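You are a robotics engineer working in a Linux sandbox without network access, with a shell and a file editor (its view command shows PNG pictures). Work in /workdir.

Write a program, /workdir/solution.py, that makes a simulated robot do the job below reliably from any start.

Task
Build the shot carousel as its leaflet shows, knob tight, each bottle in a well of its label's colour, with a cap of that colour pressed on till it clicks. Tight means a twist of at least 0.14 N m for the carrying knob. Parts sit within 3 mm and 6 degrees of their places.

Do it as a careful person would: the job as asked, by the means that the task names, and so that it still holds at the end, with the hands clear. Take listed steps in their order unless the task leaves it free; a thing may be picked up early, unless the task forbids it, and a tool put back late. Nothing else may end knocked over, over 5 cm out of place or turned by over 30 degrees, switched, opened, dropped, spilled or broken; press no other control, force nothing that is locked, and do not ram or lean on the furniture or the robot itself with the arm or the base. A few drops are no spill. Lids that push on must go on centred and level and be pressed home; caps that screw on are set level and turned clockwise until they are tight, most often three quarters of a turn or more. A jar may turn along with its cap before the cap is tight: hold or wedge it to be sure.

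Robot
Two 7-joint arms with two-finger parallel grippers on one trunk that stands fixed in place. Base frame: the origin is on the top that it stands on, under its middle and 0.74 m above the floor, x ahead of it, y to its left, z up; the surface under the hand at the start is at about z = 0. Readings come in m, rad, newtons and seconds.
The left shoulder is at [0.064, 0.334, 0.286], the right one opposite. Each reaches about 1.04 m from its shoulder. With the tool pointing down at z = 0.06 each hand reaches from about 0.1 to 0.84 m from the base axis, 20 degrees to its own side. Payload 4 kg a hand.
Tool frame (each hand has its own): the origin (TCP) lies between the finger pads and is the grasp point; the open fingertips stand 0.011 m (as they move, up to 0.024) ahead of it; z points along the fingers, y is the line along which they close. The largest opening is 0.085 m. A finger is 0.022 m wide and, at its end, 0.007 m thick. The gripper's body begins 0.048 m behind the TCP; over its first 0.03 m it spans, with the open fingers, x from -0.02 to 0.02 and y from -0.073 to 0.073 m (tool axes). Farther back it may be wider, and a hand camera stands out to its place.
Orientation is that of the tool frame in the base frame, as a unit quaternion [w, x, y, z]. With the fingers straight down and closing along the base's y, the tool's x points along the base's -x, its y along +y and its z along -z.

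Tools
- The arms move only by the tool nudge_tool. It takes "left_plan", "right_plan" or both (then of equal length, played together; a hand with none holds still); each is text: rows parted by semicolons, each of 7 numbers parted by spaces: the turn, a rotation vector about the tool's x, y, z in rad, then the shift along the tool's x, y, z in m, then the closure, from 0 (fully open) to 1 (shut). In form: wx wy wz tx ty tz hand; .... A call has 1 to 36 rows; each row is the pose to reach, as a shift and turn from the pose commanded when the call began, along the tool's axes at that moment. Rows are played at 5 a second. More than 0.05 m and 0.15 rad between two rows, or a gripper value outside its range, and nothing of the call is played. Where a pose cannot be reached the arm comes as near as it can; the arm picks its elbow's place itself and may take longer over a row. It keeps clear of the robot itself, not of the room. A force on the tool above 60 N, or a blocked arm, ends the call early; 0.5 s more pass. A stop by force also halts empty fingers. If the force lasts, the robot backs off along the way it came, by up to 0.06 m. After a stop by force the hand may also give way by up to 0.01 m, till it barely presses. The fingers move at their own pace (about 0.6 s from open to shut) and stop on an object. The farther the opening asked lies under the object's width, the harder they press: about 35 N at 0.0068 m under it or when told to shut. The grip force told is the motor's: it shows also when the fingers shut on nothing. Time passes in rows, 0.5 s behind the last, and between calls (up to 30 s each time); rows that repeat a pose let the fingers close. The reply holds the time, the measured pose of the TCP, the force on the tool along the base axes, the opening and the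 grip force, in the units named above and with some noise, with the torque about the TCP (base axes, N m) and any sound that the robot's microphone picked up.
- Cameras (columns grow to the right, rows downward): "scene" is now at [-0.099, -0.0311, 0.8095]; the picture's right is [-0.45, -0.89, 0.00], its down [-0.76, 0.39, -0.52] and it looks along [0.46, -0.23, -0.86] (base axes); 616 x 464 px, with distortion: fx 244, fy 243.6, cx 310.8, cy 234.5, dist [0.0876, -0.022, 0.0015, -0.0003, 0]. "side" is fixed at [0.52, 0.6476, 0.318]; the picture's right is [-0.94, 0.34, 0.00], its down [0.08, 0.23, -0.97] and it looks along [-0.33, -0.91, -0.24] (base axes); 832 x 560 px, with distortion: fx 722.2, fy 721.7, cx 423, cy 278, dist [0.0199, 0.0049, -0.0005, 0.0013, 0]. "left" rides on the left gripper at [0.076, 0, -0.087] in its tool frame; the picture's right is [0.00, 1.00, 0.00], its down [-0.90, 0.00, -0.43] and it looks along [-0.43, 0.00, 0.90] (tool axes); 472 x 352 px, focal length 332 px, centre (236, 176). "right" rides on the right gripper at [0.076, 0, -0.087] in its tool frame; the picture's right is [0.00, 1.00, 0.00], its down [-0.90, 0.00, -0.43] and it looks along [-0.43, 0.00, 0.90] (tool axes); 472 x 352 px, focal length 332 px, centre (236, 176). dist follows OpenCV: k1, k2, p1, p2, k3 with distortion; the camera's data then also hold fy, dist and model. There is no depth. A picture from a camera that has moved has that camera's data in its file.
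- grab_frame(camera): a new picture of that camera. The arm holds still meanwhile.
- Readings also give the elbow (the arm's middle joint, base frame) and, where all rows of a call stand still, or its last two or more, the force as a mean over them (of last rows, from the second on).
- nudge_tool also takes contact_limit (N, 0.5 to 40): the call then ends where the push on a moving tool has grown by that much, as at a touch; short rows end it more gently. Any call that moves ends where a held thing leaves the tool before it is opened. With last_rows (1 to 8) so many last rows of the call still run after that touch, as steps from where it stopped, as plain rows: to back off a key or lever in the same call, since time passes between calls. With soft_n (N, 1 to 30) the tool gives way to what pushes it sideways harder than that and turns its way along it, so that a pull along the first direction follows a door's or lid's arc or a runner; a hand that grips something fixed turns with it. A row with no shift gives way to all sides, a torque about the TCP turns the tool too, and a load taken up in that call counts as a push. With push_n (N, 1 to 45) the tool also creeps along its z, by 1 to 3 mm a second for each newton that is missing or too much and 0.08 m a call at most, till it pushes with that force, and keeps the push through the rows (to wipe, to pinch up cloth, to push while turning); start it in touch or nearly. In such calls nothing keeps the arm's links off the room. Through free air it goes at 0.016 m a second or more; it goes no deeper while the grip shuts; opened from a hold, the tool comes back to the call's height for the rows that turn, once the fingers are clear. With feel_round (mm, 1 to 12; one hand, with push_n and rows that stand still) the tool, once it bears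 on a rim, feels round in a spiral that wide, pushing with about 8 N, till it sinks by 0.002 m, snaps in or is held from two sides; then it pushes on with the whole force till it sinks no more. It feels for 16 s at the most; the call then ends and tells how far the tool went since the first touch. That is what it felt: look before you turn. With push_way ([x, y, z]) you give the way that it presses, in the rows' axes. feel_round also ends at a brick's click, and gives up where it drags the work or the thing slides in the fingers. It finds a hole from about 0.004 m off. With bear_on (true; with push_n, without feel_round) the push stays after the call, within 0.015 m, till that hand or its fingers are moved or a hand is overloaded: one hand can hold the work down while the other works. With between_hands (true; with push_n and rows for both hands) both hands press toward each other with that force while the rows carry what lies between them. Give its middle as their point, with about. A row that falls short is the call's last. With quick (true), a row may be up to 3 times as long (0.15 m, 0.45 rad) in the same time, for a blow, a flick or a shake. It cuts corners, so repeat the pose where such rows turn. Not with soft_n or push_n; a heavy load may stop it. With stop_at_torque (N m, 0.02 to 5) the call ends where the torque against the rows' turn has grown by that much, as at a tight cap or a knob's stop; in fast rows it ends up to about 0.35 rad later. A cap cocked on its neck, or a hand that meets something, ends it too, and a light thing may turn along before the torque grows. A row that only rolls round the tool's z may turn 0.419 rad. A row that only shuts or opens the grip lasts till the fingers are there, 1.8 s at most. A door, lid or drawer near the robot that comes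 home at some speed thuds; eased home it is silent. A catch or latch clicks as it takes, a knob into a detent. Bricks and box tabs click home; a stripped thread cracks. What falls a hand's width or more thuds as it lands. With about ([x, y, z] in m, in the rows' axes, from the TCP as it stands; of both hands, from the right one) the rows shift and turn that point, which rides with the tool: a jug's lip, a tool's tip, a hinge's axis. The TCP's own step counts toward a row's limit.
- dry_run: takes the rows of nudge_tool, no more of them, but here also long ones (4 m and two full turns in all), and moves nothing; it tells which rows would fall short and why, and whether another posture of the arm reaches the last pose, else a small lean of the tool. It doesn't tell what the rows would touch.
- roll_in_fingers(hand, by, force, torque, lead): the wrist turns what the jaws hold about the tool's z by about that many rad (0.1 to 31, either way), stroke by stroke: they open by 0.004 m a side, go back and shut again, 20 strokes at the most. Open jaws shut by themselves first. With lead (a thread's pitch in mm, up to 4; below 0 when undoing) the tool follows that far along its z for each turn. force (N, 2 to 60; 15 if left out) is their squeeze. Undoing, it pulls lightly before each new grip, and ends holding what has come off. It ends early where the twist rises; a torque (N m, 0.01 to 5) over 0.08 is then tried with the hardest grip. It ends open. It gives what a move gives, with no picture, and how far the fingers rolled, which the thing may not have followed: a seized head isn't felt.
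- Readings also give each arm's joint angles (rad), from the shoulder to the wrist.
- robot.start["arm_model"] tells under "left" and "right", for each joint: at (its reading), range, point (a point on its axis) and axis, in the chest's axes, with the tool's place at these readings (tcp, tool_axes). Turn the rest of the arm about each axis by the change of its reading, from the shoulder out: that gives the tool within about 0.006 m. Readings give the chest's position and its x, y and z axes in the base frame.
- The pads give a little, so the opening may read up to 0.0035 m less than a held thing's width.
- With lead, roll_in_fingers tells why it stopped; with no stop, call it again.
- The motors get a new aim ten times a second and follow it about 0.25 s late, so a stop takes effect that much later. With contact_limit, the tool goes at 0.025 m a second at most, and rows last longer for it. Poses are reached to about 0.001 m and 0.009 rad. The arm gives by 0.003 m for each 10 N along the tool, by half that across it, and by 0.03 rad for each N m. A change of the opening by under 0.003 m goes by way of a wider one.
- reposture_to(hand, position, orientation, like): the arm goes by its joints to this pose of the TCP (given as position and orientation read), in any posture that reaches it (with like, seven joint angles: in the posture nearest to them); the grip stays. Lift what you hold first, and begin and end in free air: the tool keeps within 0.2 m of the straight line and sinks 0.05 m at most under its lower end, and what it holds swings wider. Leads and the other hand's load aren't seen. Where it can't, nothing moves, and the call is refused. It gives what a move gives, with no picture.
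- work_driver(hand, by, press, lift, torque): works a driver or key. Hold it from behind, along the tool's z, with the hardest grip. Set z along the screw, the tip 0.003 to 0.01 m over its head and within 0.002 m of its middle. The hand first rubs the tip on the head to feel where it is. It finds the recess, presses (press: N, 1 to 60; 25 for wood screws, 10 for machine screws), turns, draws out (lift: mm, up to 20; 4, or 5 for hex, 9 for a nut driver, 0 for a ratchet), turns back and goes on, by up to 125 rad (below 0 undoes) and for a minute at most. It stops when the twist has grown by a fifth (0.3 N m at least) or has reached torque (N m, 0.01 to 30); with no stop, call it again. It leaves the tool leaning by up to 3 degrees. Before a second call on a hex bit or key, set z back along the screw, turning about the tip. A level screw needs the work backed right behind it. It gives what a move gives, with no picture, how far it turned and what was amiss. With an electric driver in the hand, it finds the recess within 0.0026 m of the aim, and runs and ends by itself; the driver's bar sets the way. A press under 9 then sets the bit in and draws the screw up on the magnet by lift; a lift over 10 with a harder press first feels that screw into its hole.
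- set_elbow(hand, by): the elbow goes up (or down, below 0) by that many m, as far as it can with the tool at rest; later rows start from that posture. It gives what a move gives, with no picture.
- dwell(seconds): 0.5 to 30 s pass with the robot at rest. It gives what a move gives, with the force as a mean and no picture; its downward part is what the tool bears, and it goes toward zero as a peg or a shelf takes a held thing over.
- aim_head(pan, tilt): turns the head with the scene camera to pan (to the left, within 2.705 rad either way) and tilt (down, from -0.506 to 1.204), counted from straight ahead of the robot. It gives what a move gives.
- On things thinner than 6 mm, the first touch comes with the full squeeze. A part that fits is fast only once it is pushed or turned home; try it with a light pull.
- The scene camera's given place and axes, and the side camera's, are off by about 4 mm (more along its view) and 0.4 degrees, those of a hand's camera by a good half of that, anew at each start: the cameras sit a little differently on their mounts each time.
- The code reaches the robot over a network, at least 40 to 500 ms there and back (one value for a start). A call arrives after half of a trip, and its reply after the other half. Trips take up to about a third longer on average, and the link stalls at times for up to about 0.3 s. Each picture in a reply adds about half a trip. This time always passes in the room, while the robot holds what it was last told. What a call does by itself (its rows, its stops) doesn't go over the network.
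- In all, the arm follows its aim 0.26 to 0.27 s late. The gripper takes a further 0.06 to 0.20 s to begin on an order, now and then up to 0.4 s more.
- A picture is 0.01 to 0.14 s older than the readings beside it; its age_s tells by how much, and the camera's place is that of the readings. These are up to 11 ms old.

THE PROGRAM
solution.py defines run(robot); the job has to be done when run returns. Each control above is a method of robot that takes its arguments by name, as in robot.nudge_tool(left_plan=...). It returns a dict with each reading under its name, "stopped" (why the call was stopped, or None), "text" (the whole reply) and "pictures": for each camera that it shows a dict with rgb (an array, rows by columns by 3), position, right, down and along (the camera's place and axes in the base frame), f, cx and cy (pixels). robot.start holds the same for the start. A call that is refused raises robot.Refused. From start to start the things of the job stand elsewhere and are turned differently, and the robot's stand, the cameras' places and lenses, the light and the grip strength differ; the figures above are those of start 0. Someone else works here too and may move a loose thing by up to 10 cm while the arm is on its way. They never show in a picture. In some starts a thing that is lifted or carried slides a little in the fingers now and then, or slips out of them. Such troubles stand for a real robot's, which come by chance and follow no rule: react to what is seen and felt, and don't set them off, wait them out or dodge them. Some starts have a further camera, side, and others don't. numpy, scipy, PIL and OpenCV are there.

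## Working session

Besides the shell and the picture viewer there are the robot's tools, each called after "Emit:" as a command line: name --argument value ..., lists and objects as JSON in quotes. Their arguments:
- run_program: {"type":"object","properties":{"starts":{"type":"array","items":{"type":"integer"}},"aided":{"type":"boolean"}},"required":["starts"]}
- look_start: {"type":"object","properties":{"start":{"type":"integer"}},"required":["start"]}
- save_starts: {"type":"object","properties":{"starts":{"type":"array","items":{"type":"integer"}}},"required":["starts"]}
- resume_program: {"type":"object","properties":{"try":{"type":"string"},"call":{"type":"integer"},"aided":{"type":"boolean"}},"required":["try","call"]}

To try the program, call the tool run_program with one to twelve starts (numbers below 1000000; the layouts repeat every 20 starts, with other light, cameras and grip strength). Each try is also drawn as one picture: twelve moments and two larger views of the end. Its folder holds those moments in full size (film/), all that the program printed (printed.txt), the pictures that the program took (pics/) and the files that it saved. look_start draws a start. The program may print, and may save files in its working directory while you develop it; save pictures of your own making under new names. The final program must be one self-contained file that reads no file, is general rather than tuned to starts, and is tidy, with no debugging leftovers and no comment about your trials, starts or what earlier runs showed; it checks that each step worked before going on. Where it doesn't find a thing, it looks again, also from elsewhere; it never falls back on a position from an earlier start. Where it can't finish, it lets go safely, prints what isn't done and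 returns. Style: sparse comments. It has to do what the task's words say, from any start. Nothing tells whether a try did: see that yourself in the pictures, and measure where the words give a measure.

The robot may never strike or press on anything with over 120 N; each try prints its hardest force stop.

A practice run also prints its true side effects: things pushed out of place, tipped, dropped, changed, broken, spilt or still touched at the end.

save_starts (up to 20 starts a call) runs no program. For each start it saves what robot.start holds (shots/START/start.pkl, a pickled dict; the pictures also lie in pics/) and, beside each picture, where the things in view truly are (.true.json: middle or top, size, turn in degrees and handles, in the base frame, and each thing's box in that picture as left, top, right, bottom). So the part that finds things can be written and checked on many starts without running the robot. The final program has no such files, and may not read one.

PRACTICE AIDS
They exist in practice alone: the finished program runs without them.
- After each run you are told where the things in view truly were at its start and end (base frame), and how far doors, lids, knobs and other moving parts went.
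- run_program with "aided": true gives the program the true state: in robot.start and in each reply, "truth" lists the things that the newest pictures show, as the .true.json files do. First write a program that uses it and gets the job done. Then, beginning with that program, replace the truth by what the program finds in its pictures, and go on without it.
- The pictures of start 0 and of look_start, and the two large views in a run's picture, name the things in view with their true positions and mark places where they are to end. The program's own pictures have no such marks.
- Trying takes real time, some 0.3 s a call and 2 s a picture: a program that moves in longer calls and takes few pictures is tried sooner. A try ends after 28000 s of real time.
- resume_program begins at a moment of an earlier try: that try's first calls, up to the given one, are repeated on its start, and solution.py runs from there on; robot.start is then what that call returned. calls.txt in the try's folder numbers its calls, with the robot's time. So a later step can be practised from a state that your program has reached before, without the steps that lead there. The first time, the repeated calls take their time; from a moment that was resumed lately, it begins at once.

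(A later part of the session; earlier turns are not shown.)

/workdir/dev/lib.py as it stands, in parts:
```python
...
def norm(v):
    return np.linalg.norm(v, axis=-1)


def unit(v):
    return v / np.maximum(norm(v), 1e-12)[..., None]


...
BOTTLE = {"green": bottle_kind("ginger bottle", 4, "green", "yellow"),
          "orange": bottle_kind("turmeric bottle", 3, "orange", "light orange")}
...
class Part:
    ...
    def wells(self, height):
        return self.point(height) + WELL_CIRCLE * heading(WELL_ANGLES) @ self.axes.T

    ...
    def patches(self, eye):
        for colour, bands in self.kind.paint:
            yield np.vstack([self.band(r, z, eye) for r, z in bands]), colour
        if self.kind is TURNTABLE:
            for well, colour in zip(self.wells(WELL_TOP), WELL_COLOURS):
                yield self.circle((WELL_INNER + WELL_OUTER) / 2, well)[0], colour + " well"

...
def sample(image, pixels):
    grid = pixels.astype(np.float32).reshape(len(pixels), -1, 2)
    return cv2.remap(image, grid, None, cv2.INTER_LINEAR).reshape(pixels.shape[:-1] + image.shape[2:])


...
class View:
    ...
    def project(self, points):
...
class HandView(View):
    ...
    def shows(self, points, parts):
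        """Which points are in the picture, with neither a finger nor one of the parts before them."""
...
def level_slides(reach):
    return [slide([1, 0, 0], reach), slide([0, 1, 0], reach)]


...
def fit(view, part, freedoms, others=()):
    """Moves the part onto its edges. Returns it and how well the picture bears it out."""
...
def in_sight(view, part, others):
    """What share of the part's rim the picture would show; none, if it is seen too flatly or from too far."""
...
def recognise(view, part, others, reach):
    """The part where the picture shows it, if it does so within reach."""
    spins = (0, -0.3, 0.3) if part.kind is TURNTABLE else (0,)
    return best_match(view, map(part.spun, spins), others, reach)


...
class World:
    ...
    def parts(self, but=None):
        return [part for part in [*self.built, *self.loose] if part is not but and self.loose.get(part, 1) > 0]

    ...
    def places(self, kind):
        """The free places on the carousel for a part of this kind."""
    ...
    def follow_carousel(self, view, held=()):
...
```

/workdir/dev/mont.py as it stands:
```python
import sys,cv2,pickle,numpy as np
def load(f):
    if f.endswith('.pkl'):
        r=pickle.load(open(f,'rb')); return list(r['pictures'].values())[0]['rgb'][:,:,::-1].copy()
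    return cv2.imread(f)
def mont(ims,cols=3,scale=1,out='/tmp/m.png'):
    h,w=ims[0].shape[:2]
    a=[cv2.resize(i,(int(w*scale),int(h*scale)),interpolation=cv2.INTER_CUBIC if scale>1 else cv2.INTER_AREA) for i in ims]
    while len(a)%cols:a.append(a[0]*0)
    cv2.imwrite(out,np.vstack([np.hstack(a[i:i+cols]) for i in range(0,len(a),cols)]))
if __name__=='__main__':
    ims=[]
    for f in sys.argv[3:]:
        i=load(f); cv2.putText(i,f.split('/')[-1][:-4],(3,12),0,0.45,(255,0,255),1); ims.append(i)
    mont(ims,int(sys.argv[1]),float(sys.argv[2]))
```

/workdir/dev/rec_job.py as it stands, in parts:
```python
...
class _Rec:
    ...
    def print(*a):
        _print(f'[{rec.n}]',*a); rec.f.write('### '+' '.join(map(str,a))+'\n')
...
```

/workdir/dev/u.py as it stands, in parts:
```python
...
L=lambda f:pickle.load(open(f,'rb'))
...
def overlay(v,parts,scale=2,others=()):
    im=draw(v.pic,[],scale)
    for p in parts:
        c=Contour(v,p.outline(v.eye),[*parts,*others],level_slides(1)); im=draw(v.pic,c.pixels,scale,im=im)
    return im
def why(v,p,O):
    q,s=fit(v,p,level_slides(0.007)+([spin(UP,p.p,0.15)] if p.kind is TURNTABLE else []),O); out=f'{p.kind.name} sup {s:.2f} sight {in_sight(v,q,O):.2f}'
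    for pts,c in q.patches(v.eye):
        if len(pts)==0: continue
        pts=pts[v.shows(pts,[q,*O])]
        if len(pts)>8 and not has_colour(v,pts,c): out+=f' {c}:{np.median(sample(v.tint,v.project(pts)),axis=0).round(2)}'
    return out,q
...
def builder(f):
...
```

Emit:
run_program --starts '[40,41,42,43,44,45,46,47,48,49]'

```text
start 40: the program ran to its end; ended at 1249 s after 647 calls; force stops 0; side effects: none; picture: runs/024_start40/film.png
truly, at the start (base frame, m): carousel foot middle [0.183, -0.168, 0.075], turned -153.0 degrees; bearing ring middle [0.48, -0.055, 0.006], turned -89.0 degrees; day turntable middle [0.229, 0.09, 0.027], turned -10.0 degrees; ginger shot bottle middle [0.398, -0.432, 0.042], turned -9.0 degrees; turmeric shot bottle middle [0.337, -0.184, 0.042], turned 149.0 degrees; ginger shot bottle middle [0.25, -0.455, 0.042], turned -113.0 degrees; turmeric shot bottle middle [0.087, -0.451, 0.042], turned -149.0 degrees; ginger shot bottle middle [0.429, -0.18, 0.042], turned 27.0 degrees; turmeric shot bottle middle [0.491, -0.319, 0.042], turned -154.0 degrees; ginger shot bottle middle [0.151, -0.308, 0.042], turned -160.0 degrees; column sleeve middle [0.348, -0.117, 0.025], turned -57.0 degrees; green shot cap middle [0.451, -0.12, 0.009], turned -96.0 degrees; orange shot cap middle [0.46, -0.26, 0.009], turned -10.0 degrees; green shot cap middle [0.237, -0.315, 0.009], turned -148.0 degrees; orange shot cap middle [0.325, -0.466, 0.009], turned -107.0 degrees; green shot cap middle [0.187, -0.381, 0.009], turned -34.0 degrees
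truly, at the end (base frame, m): carousel foot middle [0.183, -0.168, 0.075], turned -153.0 degrees; bearing ring middle [0.183, -0.169, 0.026], turned -134.0 degrees; day turntable middle [0.183, -0.168, 0.059], turned -41.0 degrees; ginger shot bottle middle [0.242, -0.143, 0.08], turned 16.0 degrees; turmeric shot bottle middle [0.238, -0.198, 0.08], turned 135.0 degrees; ginger shot bottle middle [0.145, -0.117, 0.08], turned 8.0 degrees; turmeric shot bottle middle [0.119, -0.167, 0.08], turned 122.0 degrees; ginger shot bottle middle [0.195, -0.23, 0.08], turned 31.0 degrees; turmeric shot bottle middle [0.2, -0.107, 0.08], turned -116.0 degrees; ginger shot bottle middle [0.143, -0.216, 0.08], turned -69.0 degrees; column sleeve middle [0.183, -0.168, 0.111], turned -73.0 degrees; green shot cap middle [0.242, -0.143, 0.116], turned -109.0 degrees; orange shot cap middle [0.2, -0.107, 0.116], turned 51.0 degrees; green shot cap middle [0.195, -0.23, 0.116], turned -134.0 degrees; orange shot cap middle [0.119, -0.167, 0.116], turned -62.0 degrees; green shot cap middle [0.143, -0.216, 0.116], turned -19.0 degrees
[237] Trying again: the right hand was stopped on its way.
[238] Trying again: the ginger bottle has slipped out of the fingers.
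[272] Trying again: the ginger bottle has slipped out of the fingers.
[647] The carousel is built.
real 1900 cpu 68

start 41: the program ran to its end; ended at 940 s after 559 calls; force stops 0; side effects: none; picture: runs/024_start41/film.png
truly, at the start (base frame, m): carousel foot middle [0.299, 0.115, 0.075], turned -86.0 degrees; bearing ring middle [0.436, 0.169, 0.006], turned -80.0 degrees; day turntable middle [0.244, 0.337, 0.027], turned -81.0 degrees; ginger shot bottle middle [0.127, 0.097, 0.042], turned 143.0 degrees; turmeric shot bottle middle [0.115, -0.07, 0.042], turned 89.0 degrees; ginger shot bottle middle [0.28, -0.139, 0.042], turned -79.0 degrees; turmeric shot bottle middle [0.326, -0.013, 0.042], turned 80.0 degrees; ginger shot bottle middle [0.442, -0.27, 0.042], turned 31.0 degrees; turmeric shot bottle middle [0.521, -0.19, 0.042], turned 45.0 degrees; ginger shot bottle middle [0.32, -0.323, 0.042], turned -90.0 degrees; column sleeve middle [0.447, -0.182, 0.025], turned 141.0 degrees; green shot cap middle [0.131, -0.169, 0.009], turned 114.0 degrees; orange shot cap middle [0.361, -0.1, 0.009], turned -173.0 degrees; green shot cap middle [0.211, -0.142, 0.009], turned 35.0 degrees; orange shot cap middle [0.17, 0.014, 0.009], turned 57.0 degrees; green shot cap middle [0.235, -0.057, 0.009], turned 30.0 degrees
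truly, at the end (base frame, m): carousel foot middle [0.299, 0.115, 0.075], turned -86.0 degrees; bearing ring middle [0.299, 0.114, 0.026], turned -113.0 degrees; day turntable middle [0.298, 0.114, 0.059], turned -93.0 degrees; ginger shot bottle middle [0.236, 0.118, 0.08], turned 158.0 degrees; turmeric shot bottle middle [0.308, 0.052, 0.08], turned 91.0 degrees; ginger shot bottle middle [0.354, 0.084, 0.08], turned -78.0 degrees; turmeric shot bottle middle [0.261, 0.167, 0.08], turned 83.0 degrees; ginger shot bottle middle [0.315, 0.176, 0.08], turned 93.0 degrees; turmeric shot bottle middle [0.356, 0.14, 0.08], turned 77.0 degrees; ginger shot bottle middle [0.255, 0.067, 0.08], turned -12.0 degrees; column sleeve middle [0.298, 0.115, 0.111], turned -173.0 degrees; green shot cap middle [0.255, 0.067, 0.116], turned 101.0 degrees; orange shot cap middle [0.261, 0.167, 0.116], turned -158.0 degrees; green shot cap middle [0.354, 0.084, 0.116], turned 65.0 degrees; orange shot cap middle [0.308, 0.052, 0.116], turned 11.0 degrees; green shot cap middle [0.236, 0.118, 0.116], turned 47.0 degrees
[559] The carousel is built.
real 1540 cpu 53

start 42: the program ran to its end; ended at 1943 s after 1077 calls; force stops 0; side effects: none; picture: runs/024_start42/film.png
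truly, at the start (base frame, m): carousel foot middle [0.328, 0.07, 0.075], turned -88.0 degrees; bearing ring middle [0.466, 0.292, 0.006], turned -99.0 degrees; day turntable middle [0.309, 0.273, 0.027], turned -90.0 degrees; ginger shot bottle middle [0.382, -0.277, 0.042], turned 89.0 degrees; turmeric shot bottle middle [0.079, -0.208, 0.042], turned 108.0 degrees; ginger shot bottle middle [0.297, -0.21, 0.042], turned 82.0 degrees; turmeric shot bottle middle [0.369, -0.136, 0.042], turned -170.0 degrees; ginger shot bottle middle [0.331, -0.067, 0.042], turned 159.0 degrees; turmeric shot bottle middle [0.572, -0.314, 0.042], turned -157.0 degrees; ginger shot bottle middle [0.446, -0.209, 0.042], turned -161.0 degrees; column sleeve middle [0.453, 0.152, 0.025], turned 80.0 degrees; green shot cap middle [0.602, -0.227, 0.009], turned 105.0 degrees; orange shot cap middle [0.23, -0.069, 0.009], turned -58.0 degrees; green shot cap middle [0.393, -0.378, 0.009], turned 68.0 degrees; orange shot cap middle [0.192, -0.015, 0.009], turned -92.0 degrees; green shot cap middle [0.214, -0.197, 0.009], turned -179.0 degrees
truly, at the end (base frame, m): carousel foot middle [0.252, 0.084, 0.075], turned -86.0 degrees; bearing ring middle [0.253, 0.084, 0.026], turned 139.0 degrees; day turntable middle [0.252, 0.084, 0.059], turned -130.0 degrees; ginger shot bottle middle [0.303, 0.121, 0.08], turned 140.0 degrees; turmeric shot bottle middle [0.073, -0.206, 0.042], turned 124.0 degrees; ginger shot bottle middle [0.19, 0.071, 0.08], turned 85.0 degrees; turmeric shot bottle middle [0.223, 0.028, 0.08], turned -148.0 degrees; ginger shot bottle middle [0.279, 0.026, 0.08], turned 136.0 degrees; turmeric shot bottle middle [0.314, 0.068, 0.08], turned -9.0 degrees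; ginger shot bottle middle [0.204, 0.124, 0.08], turned -32.0 degrees; column sleeve middle [0.252, 0.083, 0.111], turned 55.0 degrees; green shot cap middle [0.204, 0.124, 0.116], turned 108.0 degrees; orange shot cap middle [0.223, 0.028, 0.116], turned -70.0 degrees; green shot cap middle [0.303, 0.121, 0.116], turned 118.0 degrees; orange shot cap middle [0.094, 0.056, 0.009], turned 3.0 degrees; green shot cap middle [0.19, 0.071, 0.116], turned -100.0 degrees
[89] Trying again: the carousel is not where it was.
[391] Trying again: the turmeric bottle has slipped out of the fingers.
[410] Trying again: the turmeric bottle has slipped out of the fingers.
[575] Trying again: the cap did not click.
[609] Trying again: the cap did not click.
[643] Trying again: the cap did not click.
[676] Trying again: the cap did not click.
[679] Trying again: the left hand was stopped on its way.
[680] Trying again: the orange cap has slipped out of the fingers.
[748] Trying again: the cap did not click.
[780] Trying again: the cap did not click.
[812] Trying again: the cap did not click.
[844] Trying again: the cap did not click.
[877] Trying again: the cap did not click.
[909] Trying again: the cap did not click.
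[943] Trying again: the cap did not click.
[973] Trying again: the cap did not click.
[1008] Trying again: the cap did not click.
[1040] Trying again: the cap did not click.
[1071] Trying again: the cap did not click.
[1074] Trying again: the right hand was stopped on its way.
[1074] Stopping: the same step keeps failing.
[1075] While getting clear: the orange cap has slipped out of the fingers.
[1077] Not done: 1 x orange cap not in place.
real 3384 cpu 93

start 43: the program ran to its end; ended at 1315 s after 642 calls; force stops 0; side effects: none; picture: runs/024_start43/film.png
truly, at the start (base frame, m): carousel foot middle [0.35, 0.069, 0.075], turned -95.0 degrees; bearing ring middle [0.475, 0.185, 0.006], turned -90.0 degrees; day turntable middle [0.321, 0.298, 0.027], turned -89.0 degrees; ginger shot bottle middle [0.175, 0.02, 0.042], turned -171.0 degrees; turmeric shot bottle middle [0.307, -0.331, 0.042], turned 72.0 degrees; ginger shot bottle middle [0.25, -0.202, 0.042], turned 79.0 degrees; turmeric shot bottle middle [0.421, -0.235, 0.042], turned 171.0 degrees; ginger shot bottle middle [0.153, -0.118, 0.042], turned 95.0 degrees; turmeric shot bottle middle [0.417, -0.086, 0.042], turned -24.0 degrees; ginger shot bottle middle [0.428, -0.371, 0.042], turned -110.0 degrees; column sleeve middle [0.36, -0.056, 0.025], turned 0.0 degrees; green shot cap middle [0.249, -0.129, 0.009], turned -72.0 degrees; orange shot cap middle [0.416, -0.164, 0.009], turned 122.0 degrees; green shot cap middle [0.357, -0.151, 0.009], turned 87.0 degrees; orange shot cap middle [0.086, -0.208, 0.009], turned 30.0 degrees; green shot cap middle [0.153, -0.203, 0.009], turned -99.0 degrees
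truly, at the end (base frame, m): carousel foot middle [0.35, 0.069, 0.075], turned -95.0 degrees; bearing ring middle [0.351, 0.069, 0.026], turned -121.0 degrees; day turntable middle [0.35, 0.069, 0.059], turned -89.0 degrees; ginger shot bottle middle [0.287, 0.068, 0.08], turned -158.0 degrees; turmeric shot bottle middle [0.408, 0.098, 0.08], turned 101.0 degrees; ginger shot bottle middle [0.364, 0.13, 0.08], turned 18.0 degrees; turmeric shot bottle middle [0.309, 0.119, 0.08], turned -131.0 degrees; ginger shot bottle middle [0.408, 0.043, 0.08], turned 124.0 degrees; turmeric shot bottle middle [0.366, 0.009, 0.08], turned 3.0 degrees; ginger shot bottle middle [0.312, 0.019, 0.08], turned -37.0 degrees; column sleeve middle [0.35, 0.069, 0.111], turned -3.0 degrees; green shot cap middle [0.287, 0.068, 0.116], turned -60.0 degrees; orange shot cap middle [0.309, 0.119, 0.116], turned -178.0 degrees; green shot cap middle [0.312, 0.019, 0.116], turned 115.0 degrees; orange shot cap middle [0.408, 0.098, 0.116], turned -75.0 degrees; green shot cap middle [0.408, 0.043, 0.116], turned -57.0 degrees
[155] Trying again: the turntable does not go down to its place.
[483] Trying again: the fingers did not close on the green cap.
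[642] The carousel is built.
real 2037 cpu 66

start 44: the program ran to its end; ended at 1020 s after 548 calls; force stops 0; side effects: none; picture: runs/024_start44/film.png
truly, at the start (base frame, m): carousel foot middle [0.322, 0.088, 0.075], turned -93.0 degrees; bearing ring middle [0.496, 0.266, 0.006], turned -93.0 degrees; day turntable middle [0.328, 0.337, 0.027], turned -84.0 degrees; ginger shot bottle middle [0.418, -0.16, 0.042], turned 110.0 degrees; turmeric shot bottle middle [0.219, -0.05, 0.042], turned -90.0 degrees; ginger shot bottle middle [0.154, -0.08, 0.042], turned 57.0 degrees; turmeric shot bottle middle [0.575, -0.231, 0.042], turned -139.0 degrees; ginger shot bottle middle [0.325, -0.102, 0.042], turned -95.0 degrees; turmeric shot bottle middle [0.24, -0.211, 0.042], turned -71.0 degrees; ginger shot bottle middle [0.32, -0.173, 0.042], turned 32.0 degrees; column sleeve middle [0.452, 0.149, 0.025], turned 42.0 degrees; green shot cap middle [0.434, -0.245, 0.009], turned 63.0 degrees; orange shot cap middle [0.153, 0.143, 0.009], turned -33.0 degrees; green shot cap middle [0.084, -0.167, 0.009], turned 27.0 degrees; orange shot cap middle [0.482, -0.116, 0.009], turned -84.0 degrees; green shot cap middle [0.554, -0.16, 0.009], turned -34.0 degrees
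truly, at the end (base frame, m): carousel foot middle [0.322, 0.088, 0.075], turned -93.0 degrees; bearing ring middle [0.322, 0.088, 0.026], turned -117.0 degrees; day turntable middle [0.322, 0.088, 0.059], turned -127.0 degrees; ginger shot bottle middle [0.261, 0.072, 0.08], turned 126.0 degrees; turmeric shot bottle middle [0.297, 0.03, 0.08], turned -104.0 degrees; ginger shot bottle middle [0.272, 0.125, 0.08], turned 90.0 degrees; turmeric shot bottle middle [0.321, 0.151, 0.08], turned -122.0 degrees; ginger shot bottle middle [0.352, 0.032, 0.08], turned -124.0 degrees; turmeric shot bottle middle [0.383, 0.074, 0.08], turned -69.0 degrees; ginger shot bottle middle [0.372, 0.128, 0.08], turned 63.0 degrees; column sleeve middle [0.322, 0.088, 0.111], turned 23.0 degrees; green shot cap middle [0.372, 0.128, 0.116], turned 91.0 degrees; orange shot cap middle [0.321, 0.151, 0.116], turned -19.0 degrees; green shot cap middle [0.261, 0.072, 0.116], turned 41.0 degrees; orange shot cap middle [0.383, 0.074, 0.116], turned -82.0 degrees; green shot cap middle [0.352, 0.032, 0.116], turned -17.0 degrees
[116] Trying again: the fingers did not close on the turntable.
[548] The carousel is built.
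real 1579 cpu 58

start 45: the program ran to its end; ended at 937 s after 512 calls; force stops 0; side effects: none; picture: runs/024_start45/film.png
truly, at the start (base frame, m): carousel foot middle [0.341, 0.072, 0.075], turned 87.0 degrees; bearing ring middle [0.468, 0.113, 0.006], turned 83.0 degrees; day turntable middle [0.301, 0.292, 0.027], turned -6.0 degrees; ginger shot bottle middle [0.297, -0.059, 0.042], turned 15.0 degrees; turmeric shot bottle middle [0.185, 0.045, 0.042], turned 21.0 degrees; ginger shot bottle middle [0.069, -0.067, 0.042], turned 147.0 degrees; turmeric shot bottle middle [0.412, -0.271, 0.042], turned 1.0 degrees; ginger shot bottle middle [0.654, -0.159, 0.042], turned -29.0 degrees; turmeric shot bottle middle [0.475, -0.012, 0.042], turned 19.0 degrees; ginger shot bottle middle [0.489, -0.077, 0.042], turned 57.0 degrees; column sleeve middle [0.366, -0.108, 0.025], turned 66.0 degrees; green shot cap middle [0.341, -0.165, 0.009], turned 147.0 degrees; orange shot cap middle [0.426, -0.168, 0.009], turned -40.0 degrees; green shot cap middle [0.224, -0.02, 0.009], turned 126.0 degrees; orange shot cap middle [0.193, -0.111, 0.009], turned 118.0 degrees; green shot cap middle [0.337, -0.23, 0.009], turned -57.0 degrees
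truly, at the end (base frame, m): carousel foot middle [0.342, 0.072, 0.075], turned 87.0 degrees; bearing ring middle [0.342, 0.072, 0.026], turned 71.0 degrees; day turntable middle [0.341, 0.072, 0.059], turned -23.0 degrees; ginger shot bottle middle [0.318, 0.014, 0.08], turned 12.0 degrees; turmeric shot bottle middle [0.403, 0.062, 0.08], turned -31.0 degrees; ginger shot bottle middle [0.291, 0.108, 0.08], turned 161.0 degrees; turmeric shot bottle middle [0.339, 0.135, 0.08], turned 89.0 degrees; ginger shot bottle middle [0.373, 0.017, 0.08], turned 13.0 degrees; turmeric shot bottle middle [0.281, 0.055, 0.08], turned -13.0 degrees; ginger shot bottle middle [0.389, 0.115, 0.08], turned 70.0 degrees; column sleeve middle [0.341, 0.072, 0.111], turned 79.0 degrees; green shot cap middle [0.318, 0.014, 0.116], turned 160.0 degrees; orange shot cap middle [0.281, 0.055, 0.116], turned 5.0 degrees; green shot cap middle [0.291, 0.108, 0.116], turned 33.0 degrees; orange shot cap middle [0.339, 0.135, 0.116], turned 148.0 degrees; green shot cap middle [0.389, 0.115, 0.116], turned -73.0 degrees
[512] The carousel is built.
real 1501 cpu 48

start 46: the program ran to its end; ended at 1019 s after 577 calls; force stops 0; side effects: none; picture: runs/024_start46/film.png
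truly, at the start (base frame, m): carousel foot middle [0.299, 0.051, 0.075], turned -95.0 degrees; bearing ring middle [0.477, 0.193, 0.006], turned -103.0 degrees; day turntable middle [0.296, 0.284, 0.027], turned -104.0 degrees; ginger shot bottle middle [0.146, 0.081, 0.042], turned 66.0 degrees; turmeric shot bottle middle [0.366, -0.188, 0.042], turned 34.0 degrees; ginger shot bottle middle [0.233, -0.32, 0.042], turned -115.0 degrees; turmeric shot bottle middle [0.412, -0.121, 0.042], turned -15.0 degrees; ginger shot bottle middle [0.491, -0.05, 0.042], turned 155.0 degrees; turmeric shot bottle middle [0.596, -0.258, 0.042], turned -113.0 degrees; ginger shot bottle middle [0.251, -0.191, 0.042], turned 54.0 degrees; column sleeve middle [0.444, 0.02, 0.025], turned 173.0 degrees; green shot cap middle [0.28, -0.069, 0.009], turned 80.0 degrees; orange shot cap middle [0.17, -0.33, 0.009], turned -113.0 degrees; green shot cap middle [0.392, -0.342, 0.009], turned -41.0 degrees; orange shot cap middle [0.216, -0.093, 0.009], turned -77.0 degrees; green shot cap middle [0.114, -0.025, 0.009], turned -159.0 degrees
truly, at the end (base frame, m): carousel foot middle [0.299, 0.051, 0.075], turned -95.0 degrees; bearing ring middle [0.299, 0.051, 0.026], turned -133.0 degrees; day turntable middle [0.299, 0.051, 0.059], turned -107.0 degrees; ginger shot bottle middle [0.248, 0.015, 0.08], turned 4.0 degrees; turmeric shot bottle middle [0.362, 0.06, 0.08], turned 46.0 degrees; ginger shot bottle middle [0.237, 0.069, 0.08], turned -12.0 degrees; turmeric shot bottle middle [0.293, -0.012, 0.08], turned -63.0 degrees; ginger shot bottle middle [0.33, 0.104, 0.08], turned -178.0 degrees; turmeric shot bottle middle [0.277, 0.11, 0.08], turned -25.0 degrees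; ginger shot bottle middle [0.345, 0.007, 0.08], turned 111.0 degrees; column sleeve middle [0.299, 0.051, 0.111], turned -175.0 degrees; green shot cap middle [0.237, 0.069, 0.116], turned 3.0 degrees; orange shot cap middle [0.277, 0.11, 0.116], turned -40.0 degrees; green shot cap middle [0.248, 0.015, 0.116], turned 17.0 degrees; orange shot cap middle [0.293, -0.012, 0.116], turned -47.0 degrees; green shot cap middle [0.33, 0.104, 0.116], turned -85.0 degrees
[577] The carousel is built.
real 1592 cpu 56

start 47: the program ran to its end; ended at 987 s after 542 calls; force stops 0; side effects: none; picture: runs/024_start47/film.png
truly, at the start (base frame, m): carousel foot middle [0.281, -0.048, 0.075], turned 6.0 degrees; bearing ring middle [0.391, 0.169, 0.006], turned 99.0 degrees; day turntable middle [0.219, 0.174, 0.027], turned -92.0 degrees; ginger shot bottle middle [0.277, -0.344, 0.042], turned 1.0 degrees; turmeric shot bottle middle [0.445, -0.453, 0.042], turned -34.0 degrees; ginger shot bottle middle [0.405, -0.234, 0.042], turned -40.0 degrees; turmeric shot bottle middle [0.39, -0.379, 0.042], turned -67.0 degrees; ginger shot bottle middle [0.409, -0.094, 0.042], turned -39.0 degrees; turmeric shot bottle middle [0.497, -0.114, 0.042], turned -68.0 degrees; ginger shot bottle middle [0.185, -0.378, 0.042], turned 26.0 degrees; column sleeve middle [0.41, -0.17, 0.025], turned 20.0 degrees; green shot cap middle [0.227, -0.182, 0.009], turned -109.0 degrees; orange shot cap middle [0.184, -0.301, 0.009], turned 176.0 degrees; green shot cap middle [0.259, -0.267, 0.009], turned 116.0 degrees; orange shot cap middle [0.127, -0.127, 0.009], turned -20.0 degrees; green shot cap middle [0.292, -0.437, 0.009], turned 137.0 degrees
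truly, at the end (base frame, m): carousel foot middle [0.278, -0.042, 0.075], turned 5.0 degrees; bearing ring middle [0.279, -0.042, 0.026], turned 51.0 degrees; day turntable middle [0.278, -0.042, 0.059], turned -106.0 degrees; ginger shot bottle middle [0.227, -0.078, 0.08], turned -28.0 degrees; turmeric shot bottle middle [0.254, 0.017, 0.08], turned 117.0 degrees; ginger shot bottle middle [0.326, -0.084, 0.08], turned 6.0 degrees; turmeric shot bottle middle [0.34, -0.032, 0.08], turned -81.0 degrees; ginger shot bottle middle [0.309, 0.013, 0.08], turned -22.0 degrees; turmeric shot bottle middle [0.276, -0.106, 0.08], turned -52.0 degrees; ginger shot bottle middle [0.217, -0.025, 0.08], turned 132.0 degrees; column sleeve middle [0.278, -0.042, 0.111], turned 54.0 degrees; green shot cap middle [0.217, -0.025, 0.116], turned -95.0 degrees; orange shot cap middle [0.34, -0.032, 0.116], turned 70.0 degrees; green shot cap middle [0.227, -0.078, 0.116], turned 116.0 degrees; orange shot cap middle [0.254, 0.017, 0.116], turned -7.0 degrees; green shot cap middle [0.309, 0.013, 0.116], turned -61.0 degrees
[542] The carousel is built.
real 1624 cpu 49

start 48: the program ran to its end; ended at 1108 s after 548 calls; force stops 0; side effects: none; picture: runs/024_start48/film.png
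truly, at the start (base frame, m): carousel foot middle [0.339, 0.049, 0.075], turned -87.0 degrees; bearing ring middle [0.484, 0.301, 0.006], turned -161.0 degrees; day turntable middle [0.279, 0.285, 0.027], turned 83.0 degrees; ginger shot bottle middle [0.487, 0.139, 0.042], turned 138.0 degrees; turmeric shot bottle middle [0.407, -0.21, 0.042], turned -14.0 degrees; ginger shot bottle middle [0.141, 0.042, 0.042], turned -13.0 degrees; turmeric shot bottle middle [0.277, -0.232, 0.042], turned 121.0 degrees; ginger shot bottle middle [0.5, -0.073, 0.042], turned -177.0 degrees; turmeric shot bottle middle [0.418, -0.306, 0.042], turned 153.0 degrees; ginger shot bottle middle [0.277, -0.37, 0.042], turned -179.0 degrees; column sleeve middle [0.49, -0.169, 0.025], turned -65.0 degrees; green shot cap middle [0.292, -0.141, 0.009], turned -26.0 degrees; orange shot cap middle [0.485, 0.06, 0.009], turned -167.0 degrees; green shot cap middle [0.159, -0.212, 0.009], turned 45.0 degrees; orange shot cap middle [0.388, -0.09, 0.009], turned -73.0 degrees; green shot cap middle [0.213, -0.048, 0.009], turned -132.0 degrees
truly, at the end (base frame, m): carousel foot middle [0.338, 0.049, 0.075], turned -86.0 degrees; bearing ring middle [0.338, 0.049, 0.026], turned 150.0 degrees; day turntable middle [0.338, 0.049, 0.059], turned 79.0 degrees; ginger shot bottle middle [0.385, 0.09, 0.08], turned 111.0 degrees; turmeric shot bottle middle [0.368, -0.006, 0.08], turned 62.0 degrees; ginger shot bottle middle [0.288, 0.085, 0.08], turned 36.0 degrees; turmeric shot bottle middle [0.276, 0.033, 0.08], turned 109.0 degrees; ginger shot bottle middle [0.313, -0.008, 0.08], turned -159.0 degrees; turmeric shot bottle middle [0.335, 0.112, 0.08], turned -129.0 degrees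; ginger shot bottle middle [0.401, 0.037, 0.08], turned 66.0 degrees; column sleeve middle [0.338, 0.049, 0.111], turned -29.0 degrees; green shot cap middle [0.401, 0.037, 0.116], turned 7.0 degrees; orange shot cap middle [0.368, -0.006, 0.116], turned -151.0 degrees; green shot cap middle [0.288, 0.085, 0.116], turned 47.0 degrees; orange shot cap middle [0.335, 0.112, 0.116], turned 1.0 degrees; green shot cap middle [0.313, -0.008, 0.116], turned -146.0 degrees
[120] Trying again: the turntable is not where it was.
[548] The carousel is built.
real 1830 cpu 54

start 49: the program ran to its end; ended at 1246 s after 603 calls; force stops 0; side effects: none; picture: runs/024_start49/film.png
truly, at the start (base frame, m): carousel foot middle [0.32, 0.107, 0.075], turned -92.0 degrees; bearing ring middle [0.49, 0.279, 0.006], turned -92.0 degrees; day turntable middle [0.325, 0.351, 0.027], turned -89.0 degrees; ginger shot bottle middle [0.244, -0.031, 0.042], turned 156.0 degrees; turmeric shot bottle middle [0.382, -0.109, 0.042], turned -172.0 degrees; ginger shot bottle middle [0.298, -0.279, 0.042], turned -87.0 degrees; turmeric shot bottle middle [0.445, -0.196, 0.042], turned 68.0 degrees; ginger shot bottle middle [0.47, -0.094, 0.042], turned 146.0 degrees; turmeric shot bottle middle [0.23, -0.183, 0.042], turned 19.0 degrees; ginger shot bottle middle [0.559, -0.199, 0.042], turned 91.0 degrees; column sleeve middle [0.498, 0.095, 0.025], turned 40.0 degrees; green shot cap middle [0.275, -0.114, 0.009], turned 115.0 degrees; orange shot cap middle [0.309, -0.013, 0.009], turned 109.0 degrees; green shot cap middle [0.062, -0.207, 0.009], turned -48.0 degrees; orange shot cap middle [0.12, -0.12, 0.009], turned -94.0 degrees; green shot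 cap middle [0.23, -0.264, 0.009], turned 5.0 degrees
truly, at the end (base frame, m): carousel foot middle [0.316, 0.112, 0.075], turned -92.0 degrees; bearing ring middle [0.316, 0.112, 0.026], turned -139.0 degrees; day turntable middle [0.315, 0.112, 0.059], turned -139.0 degrees; ginger shot bottle middle [0.253, 0.109, 0.08], turned 155.0 degrees; turmeric shot bottle middle [0.326, 0.173, 0.08], turned -173.0 degrees; ginger shot bottle middle [0.372, 0.142, 0.08], turned -45.0 degrees; turmeric shot bottle middle [0.373, 0.088, 0.08], turned 142.0 degrees; ginger shot bottle middle [0.332, 0.05, 0.08], turned 117.0 degrees; turmeric shot bottle middle [0.278, 0.06, 0.08], turned 17.0 degrees; ginger shot bottle middle [0.273, 0.158, 0.08], turned -180.0 degrees; column sleeve middle [0.315, 0.112, 0.111], turned 24.0 degrees; green shot cap middle [0.332, 0.05, 0.116], turned 147.0 degrees; orange shot cap middle [0.278, 0.06, 0.116], turned -44.0 degrees; green shot cap middle [0.273, 0.158, 0.116], turned -167.0 degrees; orange shot cap middle [0.326, 0.173, 0.116], turned -81.0 degrees; green shot cap middle [0.372, 0.142, 0.116], turned 76.0 degrees
[139] Trying again: the turntable does not go down to its place.
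[603] The carousel is built.
real 1950 cpu 61
```

```bash
cd /workdir; dev/lg 024_start42 380 432 170
```

```text
380 step/let_go/withdraw/move t687 r [215.9, 35.7, 221.1] E[151, -227] F[-0.5, -0.3, -0.4] Tz-0.02 w32.9  
382 advance/step/confirm/picture PIC held=None
384 pick/make_sure/approach/travel t693 r [571.2, -312.5, 181.8] E[290, -315] F[0.1, -0.9, -0.5] Tz0.0 w39.1  
386 pick/make_sure/approach/picture PIC held=None
387 step/pick/reach_round/move t700 r [571.7, -312.3, 93.2] E[330, -318] F[0.0, -0.2, -0.3] Tz0.01 w39.1  
388 pick/close_on/settle/move t701 r [572.5, -312.6, 91.1] E[335, -315] F[0.8, 0.6, -0.6] Tz-0.01 w39.1  
389 step/pick/close_on/grip t702 r [572.7, -312.5, 92.0] E[335, -315] F[-0.2, 0.4, 0.1] Tz-0.02 w22.5  
390 advance/step/pick/move t704 r [570.9, -312.2, 204.2] E[282, -317] F[-0.2, 0.0, -0.2] Tz-0.01 w0.0  
391 step/pick/check_hold/grip t705 r [570.8, -311.8, 203.3] E[284, -318] F[-0.5, 0.4, 0.3] Tz-0.01 w0.0  STOP1: the held thing left the tool
### Trying again: the turmeric bottle has slipped out of the fingers.
393 advance/find_carousel/view_of/travel t709 r [252.8, 82.9, 325.9] E[135, -265] F[-0.7, -0.6, -0.4] Tz-0.01 w0.0  
394 advance/find_carousel/view_of/grip t710 r [252.8, 82.9, 325.8] E[132, -267] F[-0.1, 0.1, -0.9] Tz-0.01 w85.0  
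396 advance/find_carousel/view_of/picture PIC held=None
398 step/clear_doubts/view_of/travel t717 r [567.2, -312.1, 296.6] E[200, -318] F[-0.4, 0.3, 0.5] Tz0.0 w85.0  
400 step/clear_doubts/view_of/picture PIC held=None
402 approach/change_to/park/travel t722 r [372.3, -298.7, 440.3] E[61, -333] F[0.1, -0.1, -0.2] Tz0.0 w85.0  
404 pick/make_sure/approach/travel t727 l [83.6, -188.7, 181.5] E[110, 136] F[1.1, -0.5, -0.3] Tz-0.01 w38.5  
406 pick/make_sure/approach/picture PIC held=None
407 step/pick/reach_round/move t734 l [78.5, -206.7, 92.0] E[92, 76] F[0.6, 0.5, -0.2] Tz0.02 w38.5  
408 step/pick/close_on/grip t735 l [78.3, -206.5, 91.8] E[92, 76] F[0.5, 0.2, 0.2] Tz0.0 w22.7  
409 advance/step/pick/move t738 l [78.7, -205.9, 201.8] E[84, 132] F[0.8, 0.8, 1.3] Tz-0.01 w0.0  STOP7: the held thing left the tool
410 step/pick/check_hold/grip t738 l [78.7, -205.8, 201.5] E[84, 132] F[-0.1, 1.0, 1.2] Tz0.03 w0.0  
### Trying again: the turmeric bottle has slipped out of the fingers.
412 advance/find_carousel/view_of/travel t742 l [250.2, 86.7, 325.7] E[43, 367] F[0.3, -0.5, 0.2] Tz-0.02 w0.0  
413 advance/find_carousel/view_of/grip t744 l [250.2, 86.4, 325.6] E[44, 367] F[-0.1, -0.8, 0.0] Tz-0.02 w84.6  
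415 advance/find_carousel/view_of/picture PIC held=None
416 park/travel/straighten/reposture t751 l [300.8, 533.0, 440.2] E[60, 337] F[-0.2, -0.4, 0.0] Tz-0.01 w84.6  
418 approach/change_to/park/travel t752 l [300.8, 532.7, 439.9] E[60, 337] F[-0.9, -0.4, -0.3] Tz-0.03 w84.6  
419 approach/change_to/park/reposture t754 l [300.8, 532.8, 439.9] E[60, 337] F[0.7, 1.1, 0.4] Tz0.0 w84.6  
421 pick/make_sure/approach/travel t757 r [570.8, -310.9, 179.4] E[293, -314] F[0.0, -0.2, 0.1] Tz-0.01 w38.9  
423 pick/make_sure/approach/picture PIC held=None
424 step/pick/reach_round/move t764 r [570.2, -310.9, 91.1] E[333, -314] F[-0.6, -0.6, 0.3] Tz0.0 w39.0  
425 step/pick/close_on/grip t765 r [570.1, -311.3, 92.1] E[332, -312] F[0.1, -1.0, 0.3] Tz0.01 w22.8  
426 advance/step/pick/move t767 r [570.9, -310.5, 201.8] E[286, -314] F[0.1, -0.4, -1.2] Tz0.01 w22.8  
428 hover/<genexpr>/carry/travel t772 r [310.6, 61.2, 227.8] E[227, -221] F[0.7, 0.5, -0.1] Tz0.04 w22.8  
430 step/hover/look_at_held/picture PIC held=('turmeric bottle', [-0.4, 0.0, 92.1], 0.006)
431 run/advance/step/insert t776 r [310.7, 62.3, 152.5] E[251, -193] F[0.3, -0.2, -1.7] Tz0.05 w22.8  
432 step/insert/lower/move t779 r [310.9, 62.7, 129.8] E[262, -187] F[-0.2, -0.4, 2.2] Tz0.01 w22.8  
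```

```bash
cd /workdir && cat > /tmp/d3.py <<'E'
from u import *
ims=[]
for n in (396,400,406,415,423,430):
    b=builder(f'/workdir/runs/024_start42/g{n:04d}.pkl'); w=b.world
    print(n,'built',[(p.kind.name[:4],p.p[:2].round(3)) for p in w.built[5:]],'loose',[(p.kind.name[:4],p.p[:2].round(3),v) for p,v in w.loose.items() if 'bottle' in p.kind.name])
    if n==415:
        for pl in w.places(BOTTLE['orange']):
            print(why(b.view,pl,w.parts())[0]); q=recognise(b.view,pl,w.parts(),.005); print(q and q.p)
            for pts,c in (q or pl).patches(b.view.eye):
                s=b.view.shows(pts,[q or pl,*w.parts()]) if len(pts) else []
                print('  ',c,len(pts),np.sum(s),np.sum(s) and np.median(sample(b.view.tint,b.view.project(pts[s])),axis=0).round(2))
            ims.append(overlay(b.view,[q or pl]))
mont(ims,2)
E
dev/py /tmp/d3.py
```

```text
396 built [('ging', array([0.27 , 0.024])), ('ging', array([0.307, 0.116])), ('ging', array([0.189, 0.081])), ('ging', array([0.21 , 0.132])), ('turm', array([0.216, 0.033]))] loose [('turm', array([ 0.079, -0.207]), 2), ('turm', array([ 0.571, -0.312]), 0), ('turm', array([ 0.572, -0.312]), 0)]
400 built [('ging', array([0.271, 0.024])), ('ging', array([0.307, 0.116])), ('ging', array([0.189, 0.081])), ('ging', array([0.21 , 0.132])), ('turm', array([0.217, 0.033])), ('turm', array([0.263, 0.147]))] loose [('turm', array([ 0.079, -0.207]), 2), ('turm', array([ 0.571, -0.312]), 0), ('turm', array([ 0.572, -0.312]), 0)]
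406 built [('ging', array([0.271, 0.024])), ('ging', array([0.307, 0.116])), ('ging', array([0.189, 0.081])), ('ging', array([0.21 , 0.132])), ('turm', array([0.217, 0.033])), ('turm', array([0.263, 0.147]))] loose [('turm', array([ 0.079, -0.207]), 2), ('turm', array([ 0.571, -0.312]), 1)]
415 built [('ging', array([0.271, 0.024])), ('ging', array([0.307, 0.116])), ('ging', array([0.189, 0.081])), ('ging', array([0.21 , 0.132])), ('turm', array([0.217, 0.033])), ('turm', array([0.263, 0.147]))] loose [('turm', array([ 0.571, -0.312]), 1), ('turm', array([ 0.078, -0.207]), 0), ('turm', array([ 0.079, -0.208]), 0)]
turmeric bottle sup 0.50 sight 1.00 light orange:[-1.04  0.21 -0.06]
None
   white 17 17 [-0.6   0.06 -0.18]
   light orange 36 36 [-0.94  0.15 -0.1 ]
   orange 0 0.0 0.0
423 built [('ging', array([0.27 , 0.024])), ('ging', array([0.306, 0.116])), ('ging', array([0.189, 0.081])), ('ging', array([0.21 , 0.131])), ('turm', array([0.216, 0.032])), ('turm', array([0.262, 0.147]))] loose [('turm', array([ 0.571, -0.312]), 1)]
430 built [('ging', array([0.27 , 0.024])), ('ging', array([0.306, 0.116])), ('ging', array([0.189, 0.081])), ('ging', array([0.21 , 0.131])), ('turm', array([0.216, 0.032])), ('turm', array([0.262, 0.147]))] loose []
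```

View /tmp/m.png

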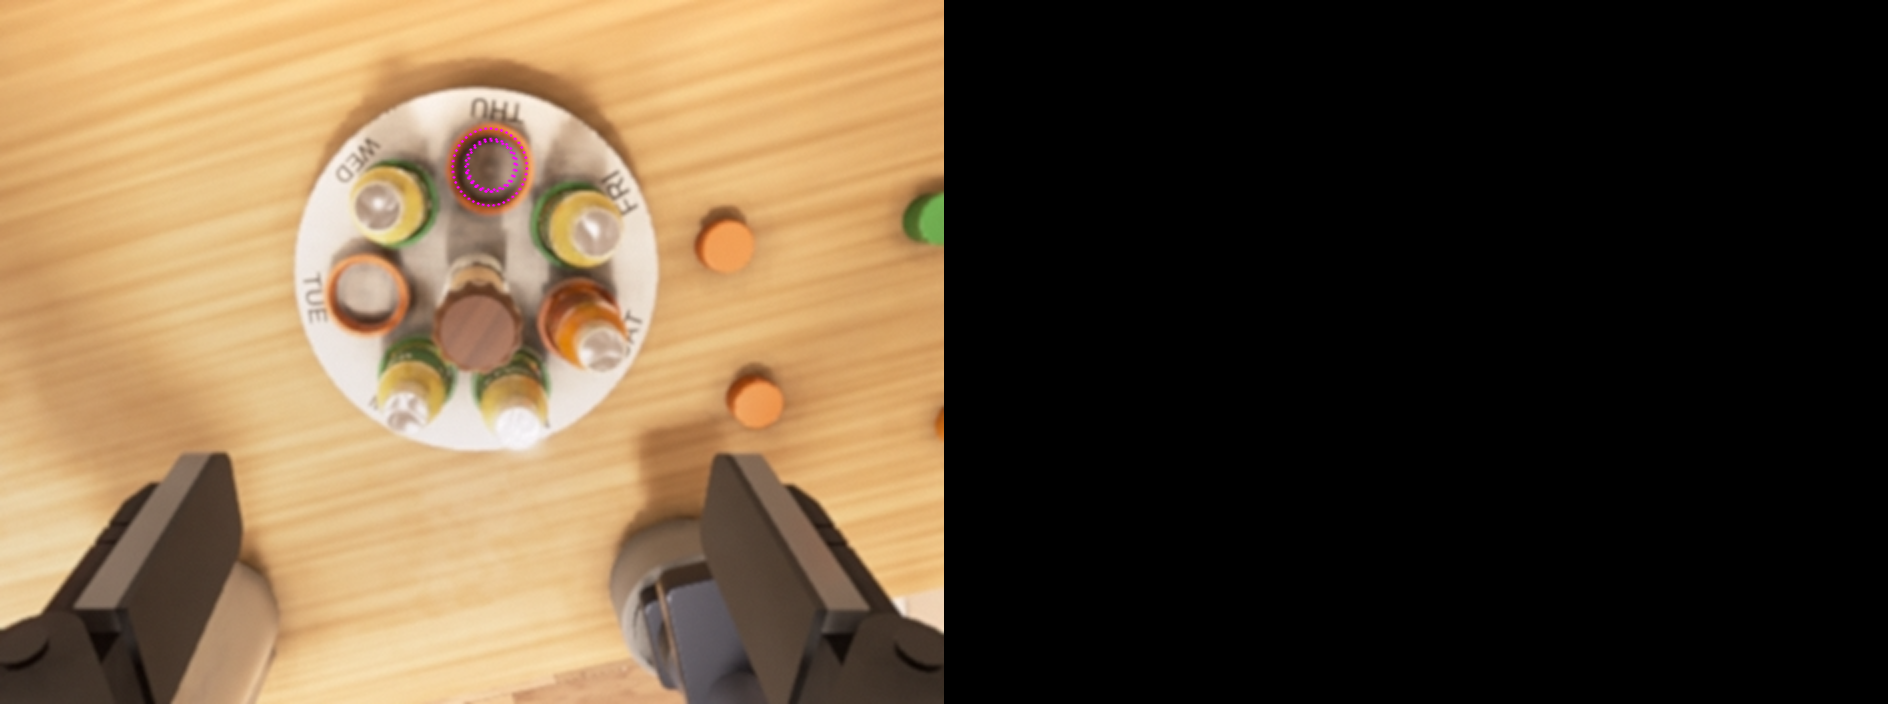

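```bash
cd /workdir && cat > dev/t_wells.py <<'E'
from u import *
from multiprocessing import Pool
def one(d):
    cv2.setNumThreads(1); out=[]
    for f in sorted(glob.glob(d+'/g*.pkl')):
        r=L(f); s=r['state']
        if len(s['built'])<3 or len(s['built'])>13 or s['held']: continue
        b=builder(f); w=b.world; v=b.view
        if not w.follow_carousel(v): continue
        just=min((pl for k in BOTTLE.values() for pl in w.places(k)),key=lambda pl:norm((pl.p-v.tool[0])[:2]),default=None) if 'confirm' in s['where'] and len(w.built)>=5 else None
        for k in BOTTLE.values():
            for pl in w.places(k):
                sg=in_sight(v,pl,w.parts())
                if sg>.3:
                    q=recognise(v,pl,w.parts(),.005); ob=np.degrees(np.arccos(unit(v.eye-pl.middle)[2]))
                    out.append((just is not None and norm(just.p-pl.p)<.01,k is BOTTLE['orange'],ob,bool(q),fit(v,pl,level_slides(.005),w.parts())[1],sg))
    return out
if __name__=='__main__':
    R=np.array(sum(Pool(2).map(one,sorted(glob.glob('/workdir/runs/024_start*')+glob.glob('/workdir/runs/018_start3[0-4]'))),[])); np.save('/tmp/wells.npy',R)
    for full,orange in product((0,1),(0,1)):
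        for a,z in (0,5),(5,10),(10,15),(15,20),(20,30),(30,90):
            S=R[(R[:,0]==full)&(R[:,1]==orange)&(R[:,2]>=a)&(R[:,2]<z)]
            if len(S): print('full' if full else 'empty','orange' if orange else 'green',a,z,len(S),'accepted',int(S[:,3].sum()),'support',np.percentile(S[:,4],[0,50,100]).round(2))
E
time dev/py dev/t_wells.py; dev/lg 024_start40 228 242 170;  dev/lg 024_start40 264 275 170
```

```text
empty green 0 5 25 accepted 10 support [0.39 0.47 0.58]
empty green 5 10 31 accepted 11 support [0.27 0.46 0.56]
empty green 10 15 33 accepted 0 support [0.26 0.38 0.44]
empty green 15 20 42 accepted 0 support [0.2  0.28 0.36]
empty green 20 30 127 accepted 2 support [0.11 0.21 0.52]
empty green 30 90 37 accepted 0 support [0.12 0.19 0.25]
empty orange 0 5 17 accepted 13 support [0.34 0.47 0.52]
empty orange 5 10 24 accepted 19 support [0.39 0.47 0.58]
empty orange 10 15 49 accepted 6 support [0.27 0.36 0.47]
empty orange 15 20 41 accepted 0 support [0.2  0.28 0.43]
empty orange 20 30 151 accepted 0 support [0.1  0.23 0.3 ]
empty orange 30 90 53 accepted 0 support [0.12 0.2  0.32]
full green 0 5 1 accepted 1 support [0.66 0.66 0.66]
full green 5 10 5 accepted 5 support [0.53 0.58 0.61]
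full green 15 20 50 accepted 47 support [0.46 0.52 0.6 ]
full green 20 30 4 accepted 4 support [0.44 0.47 0.51]
full green 30 90 1 accepted 1 support [0.53 0.53 0.53]
full orange 5 10 3 accepted 3 support [0.58 0.62 0.65]
full orange 15 20 42 accepted 40 support [0.27 0.51 0.57]
full orange 20 30 1 accepted 1 support [0.46 0.46 0.46]
228 approach/change_to/park/travel t470 l [301.3, 533.0, 440.3] E[61, 335] F[-0.4, 0.1, -0.9] Tz0.01 w51.2  
230 pick/make_sure/approach/travel t473 r [397.7, -433.5, 180.1] E[163, -384] F[0.8, 0.6, 0.2] Tz0.02 w38.3  
232 pick/make_sure/approach/picture PIC held=None
233 step/pick/reach_round/move t480 r [397.9, -432.9, 90.9] E[224, -411] F[0.0, 0.0, -0.4] Tz-0.01 w38.3  
234 step/pick/close_on/grip t481 r [398.1, -432.9, 91.1] E[224, -411] F[0.7, -0.3, 0.3] Tz-0.01 w23.1  
235 advance/step/pick/move t484 r [397.5, -433.2, 201.0] E[148, -379] F[-0.1, 0.5, -0.2] Tz-0.01 w23.1  
237 hover/<genexpr>/carry/travel t486 r [287.2, -200.5, 221.4] E[66, -338] F[0.4, 0.3, -0.5] Tz0.01 w0.2 thud STOP9: the held thing left the tool
### Trying again: the right hand was stopped on its way.
238 advance/get_clear/check_hold/grip t487 r [287.7, -201.7, 221.2] E[66, -338] F[0.3, -0.1, 0.4] Tz0.01 w0.2  
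### Trying again: the ginger bottle has slipped out of the fingers.
240 advance/find_carousel/view_of/travel t491 r [182.2, -170.2, 325.3] E[-81, -368] F[-0.6, -0.5, 0.2] Tz0.02 w0.2  
241 advance/find_carousel/view_of/grip t493 r [182.3, -170.2, 325.2] E[-82, -365] F[-0.1, 0.7, 0.0] Tz0.01 w85.4  
265 pick/make_sure/approach/travel t530 r [429.1, -180.5, 180.8] E[214, -312] F[0.0, -0.5, 0.5] Tz-0.01 w38.8  
267 pick/make_sure/approach/picture PIC held=None
268 step/pick/reach_round/move t538 r [428.5, -179.6, 90.6] E[272, -289] F[0.1, -1.1, -0.2] Tz0.0 w38.8  
269 pick/close_on/settle/move t538 r [429.2, -181.0, 90.9] E[267, -292] F[0.1, 0.1, 0.3] Tz0.0 w38.8  
270 step/pick/close_on/grip t540 r [429.1, -180.9, 90.9] E[267, -292] F[0.1, 0.3, -0.6] Tz0.01 w22.1  
271 advance/step/pick/move t542 r [428.8, -180.1, 201.2] E[202, -310] F[0.2, 0.3, -0.2] Tz0.02 w0.1  
272 step/pick/check_hold/grip t543 r [428.7, -180.1, 200.8] E[202, -313] F[-0.1, -0.7, 0.7] Tz-0.01 w0.1  STOP1: the held thing left the tool
### Trying again: the ginger bottle has slipped out of the fingers.
274 advance/find_carousel/view_of/travel t546 r [181.1, -167.1, 324.2] E[-85, -398] F[1.0, 0.2, -0.1] Tz0.02 w0.1  
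275 advance/find_carousel/view_of/grip t548 r [181.4, -167.0, 324.1] E[-87, -396] F[-0.1, 0.9, -0.7] Tz-0.02 w85.3  
real	0m40.948s
user	1m14.172s
sys	0m1.044s
```

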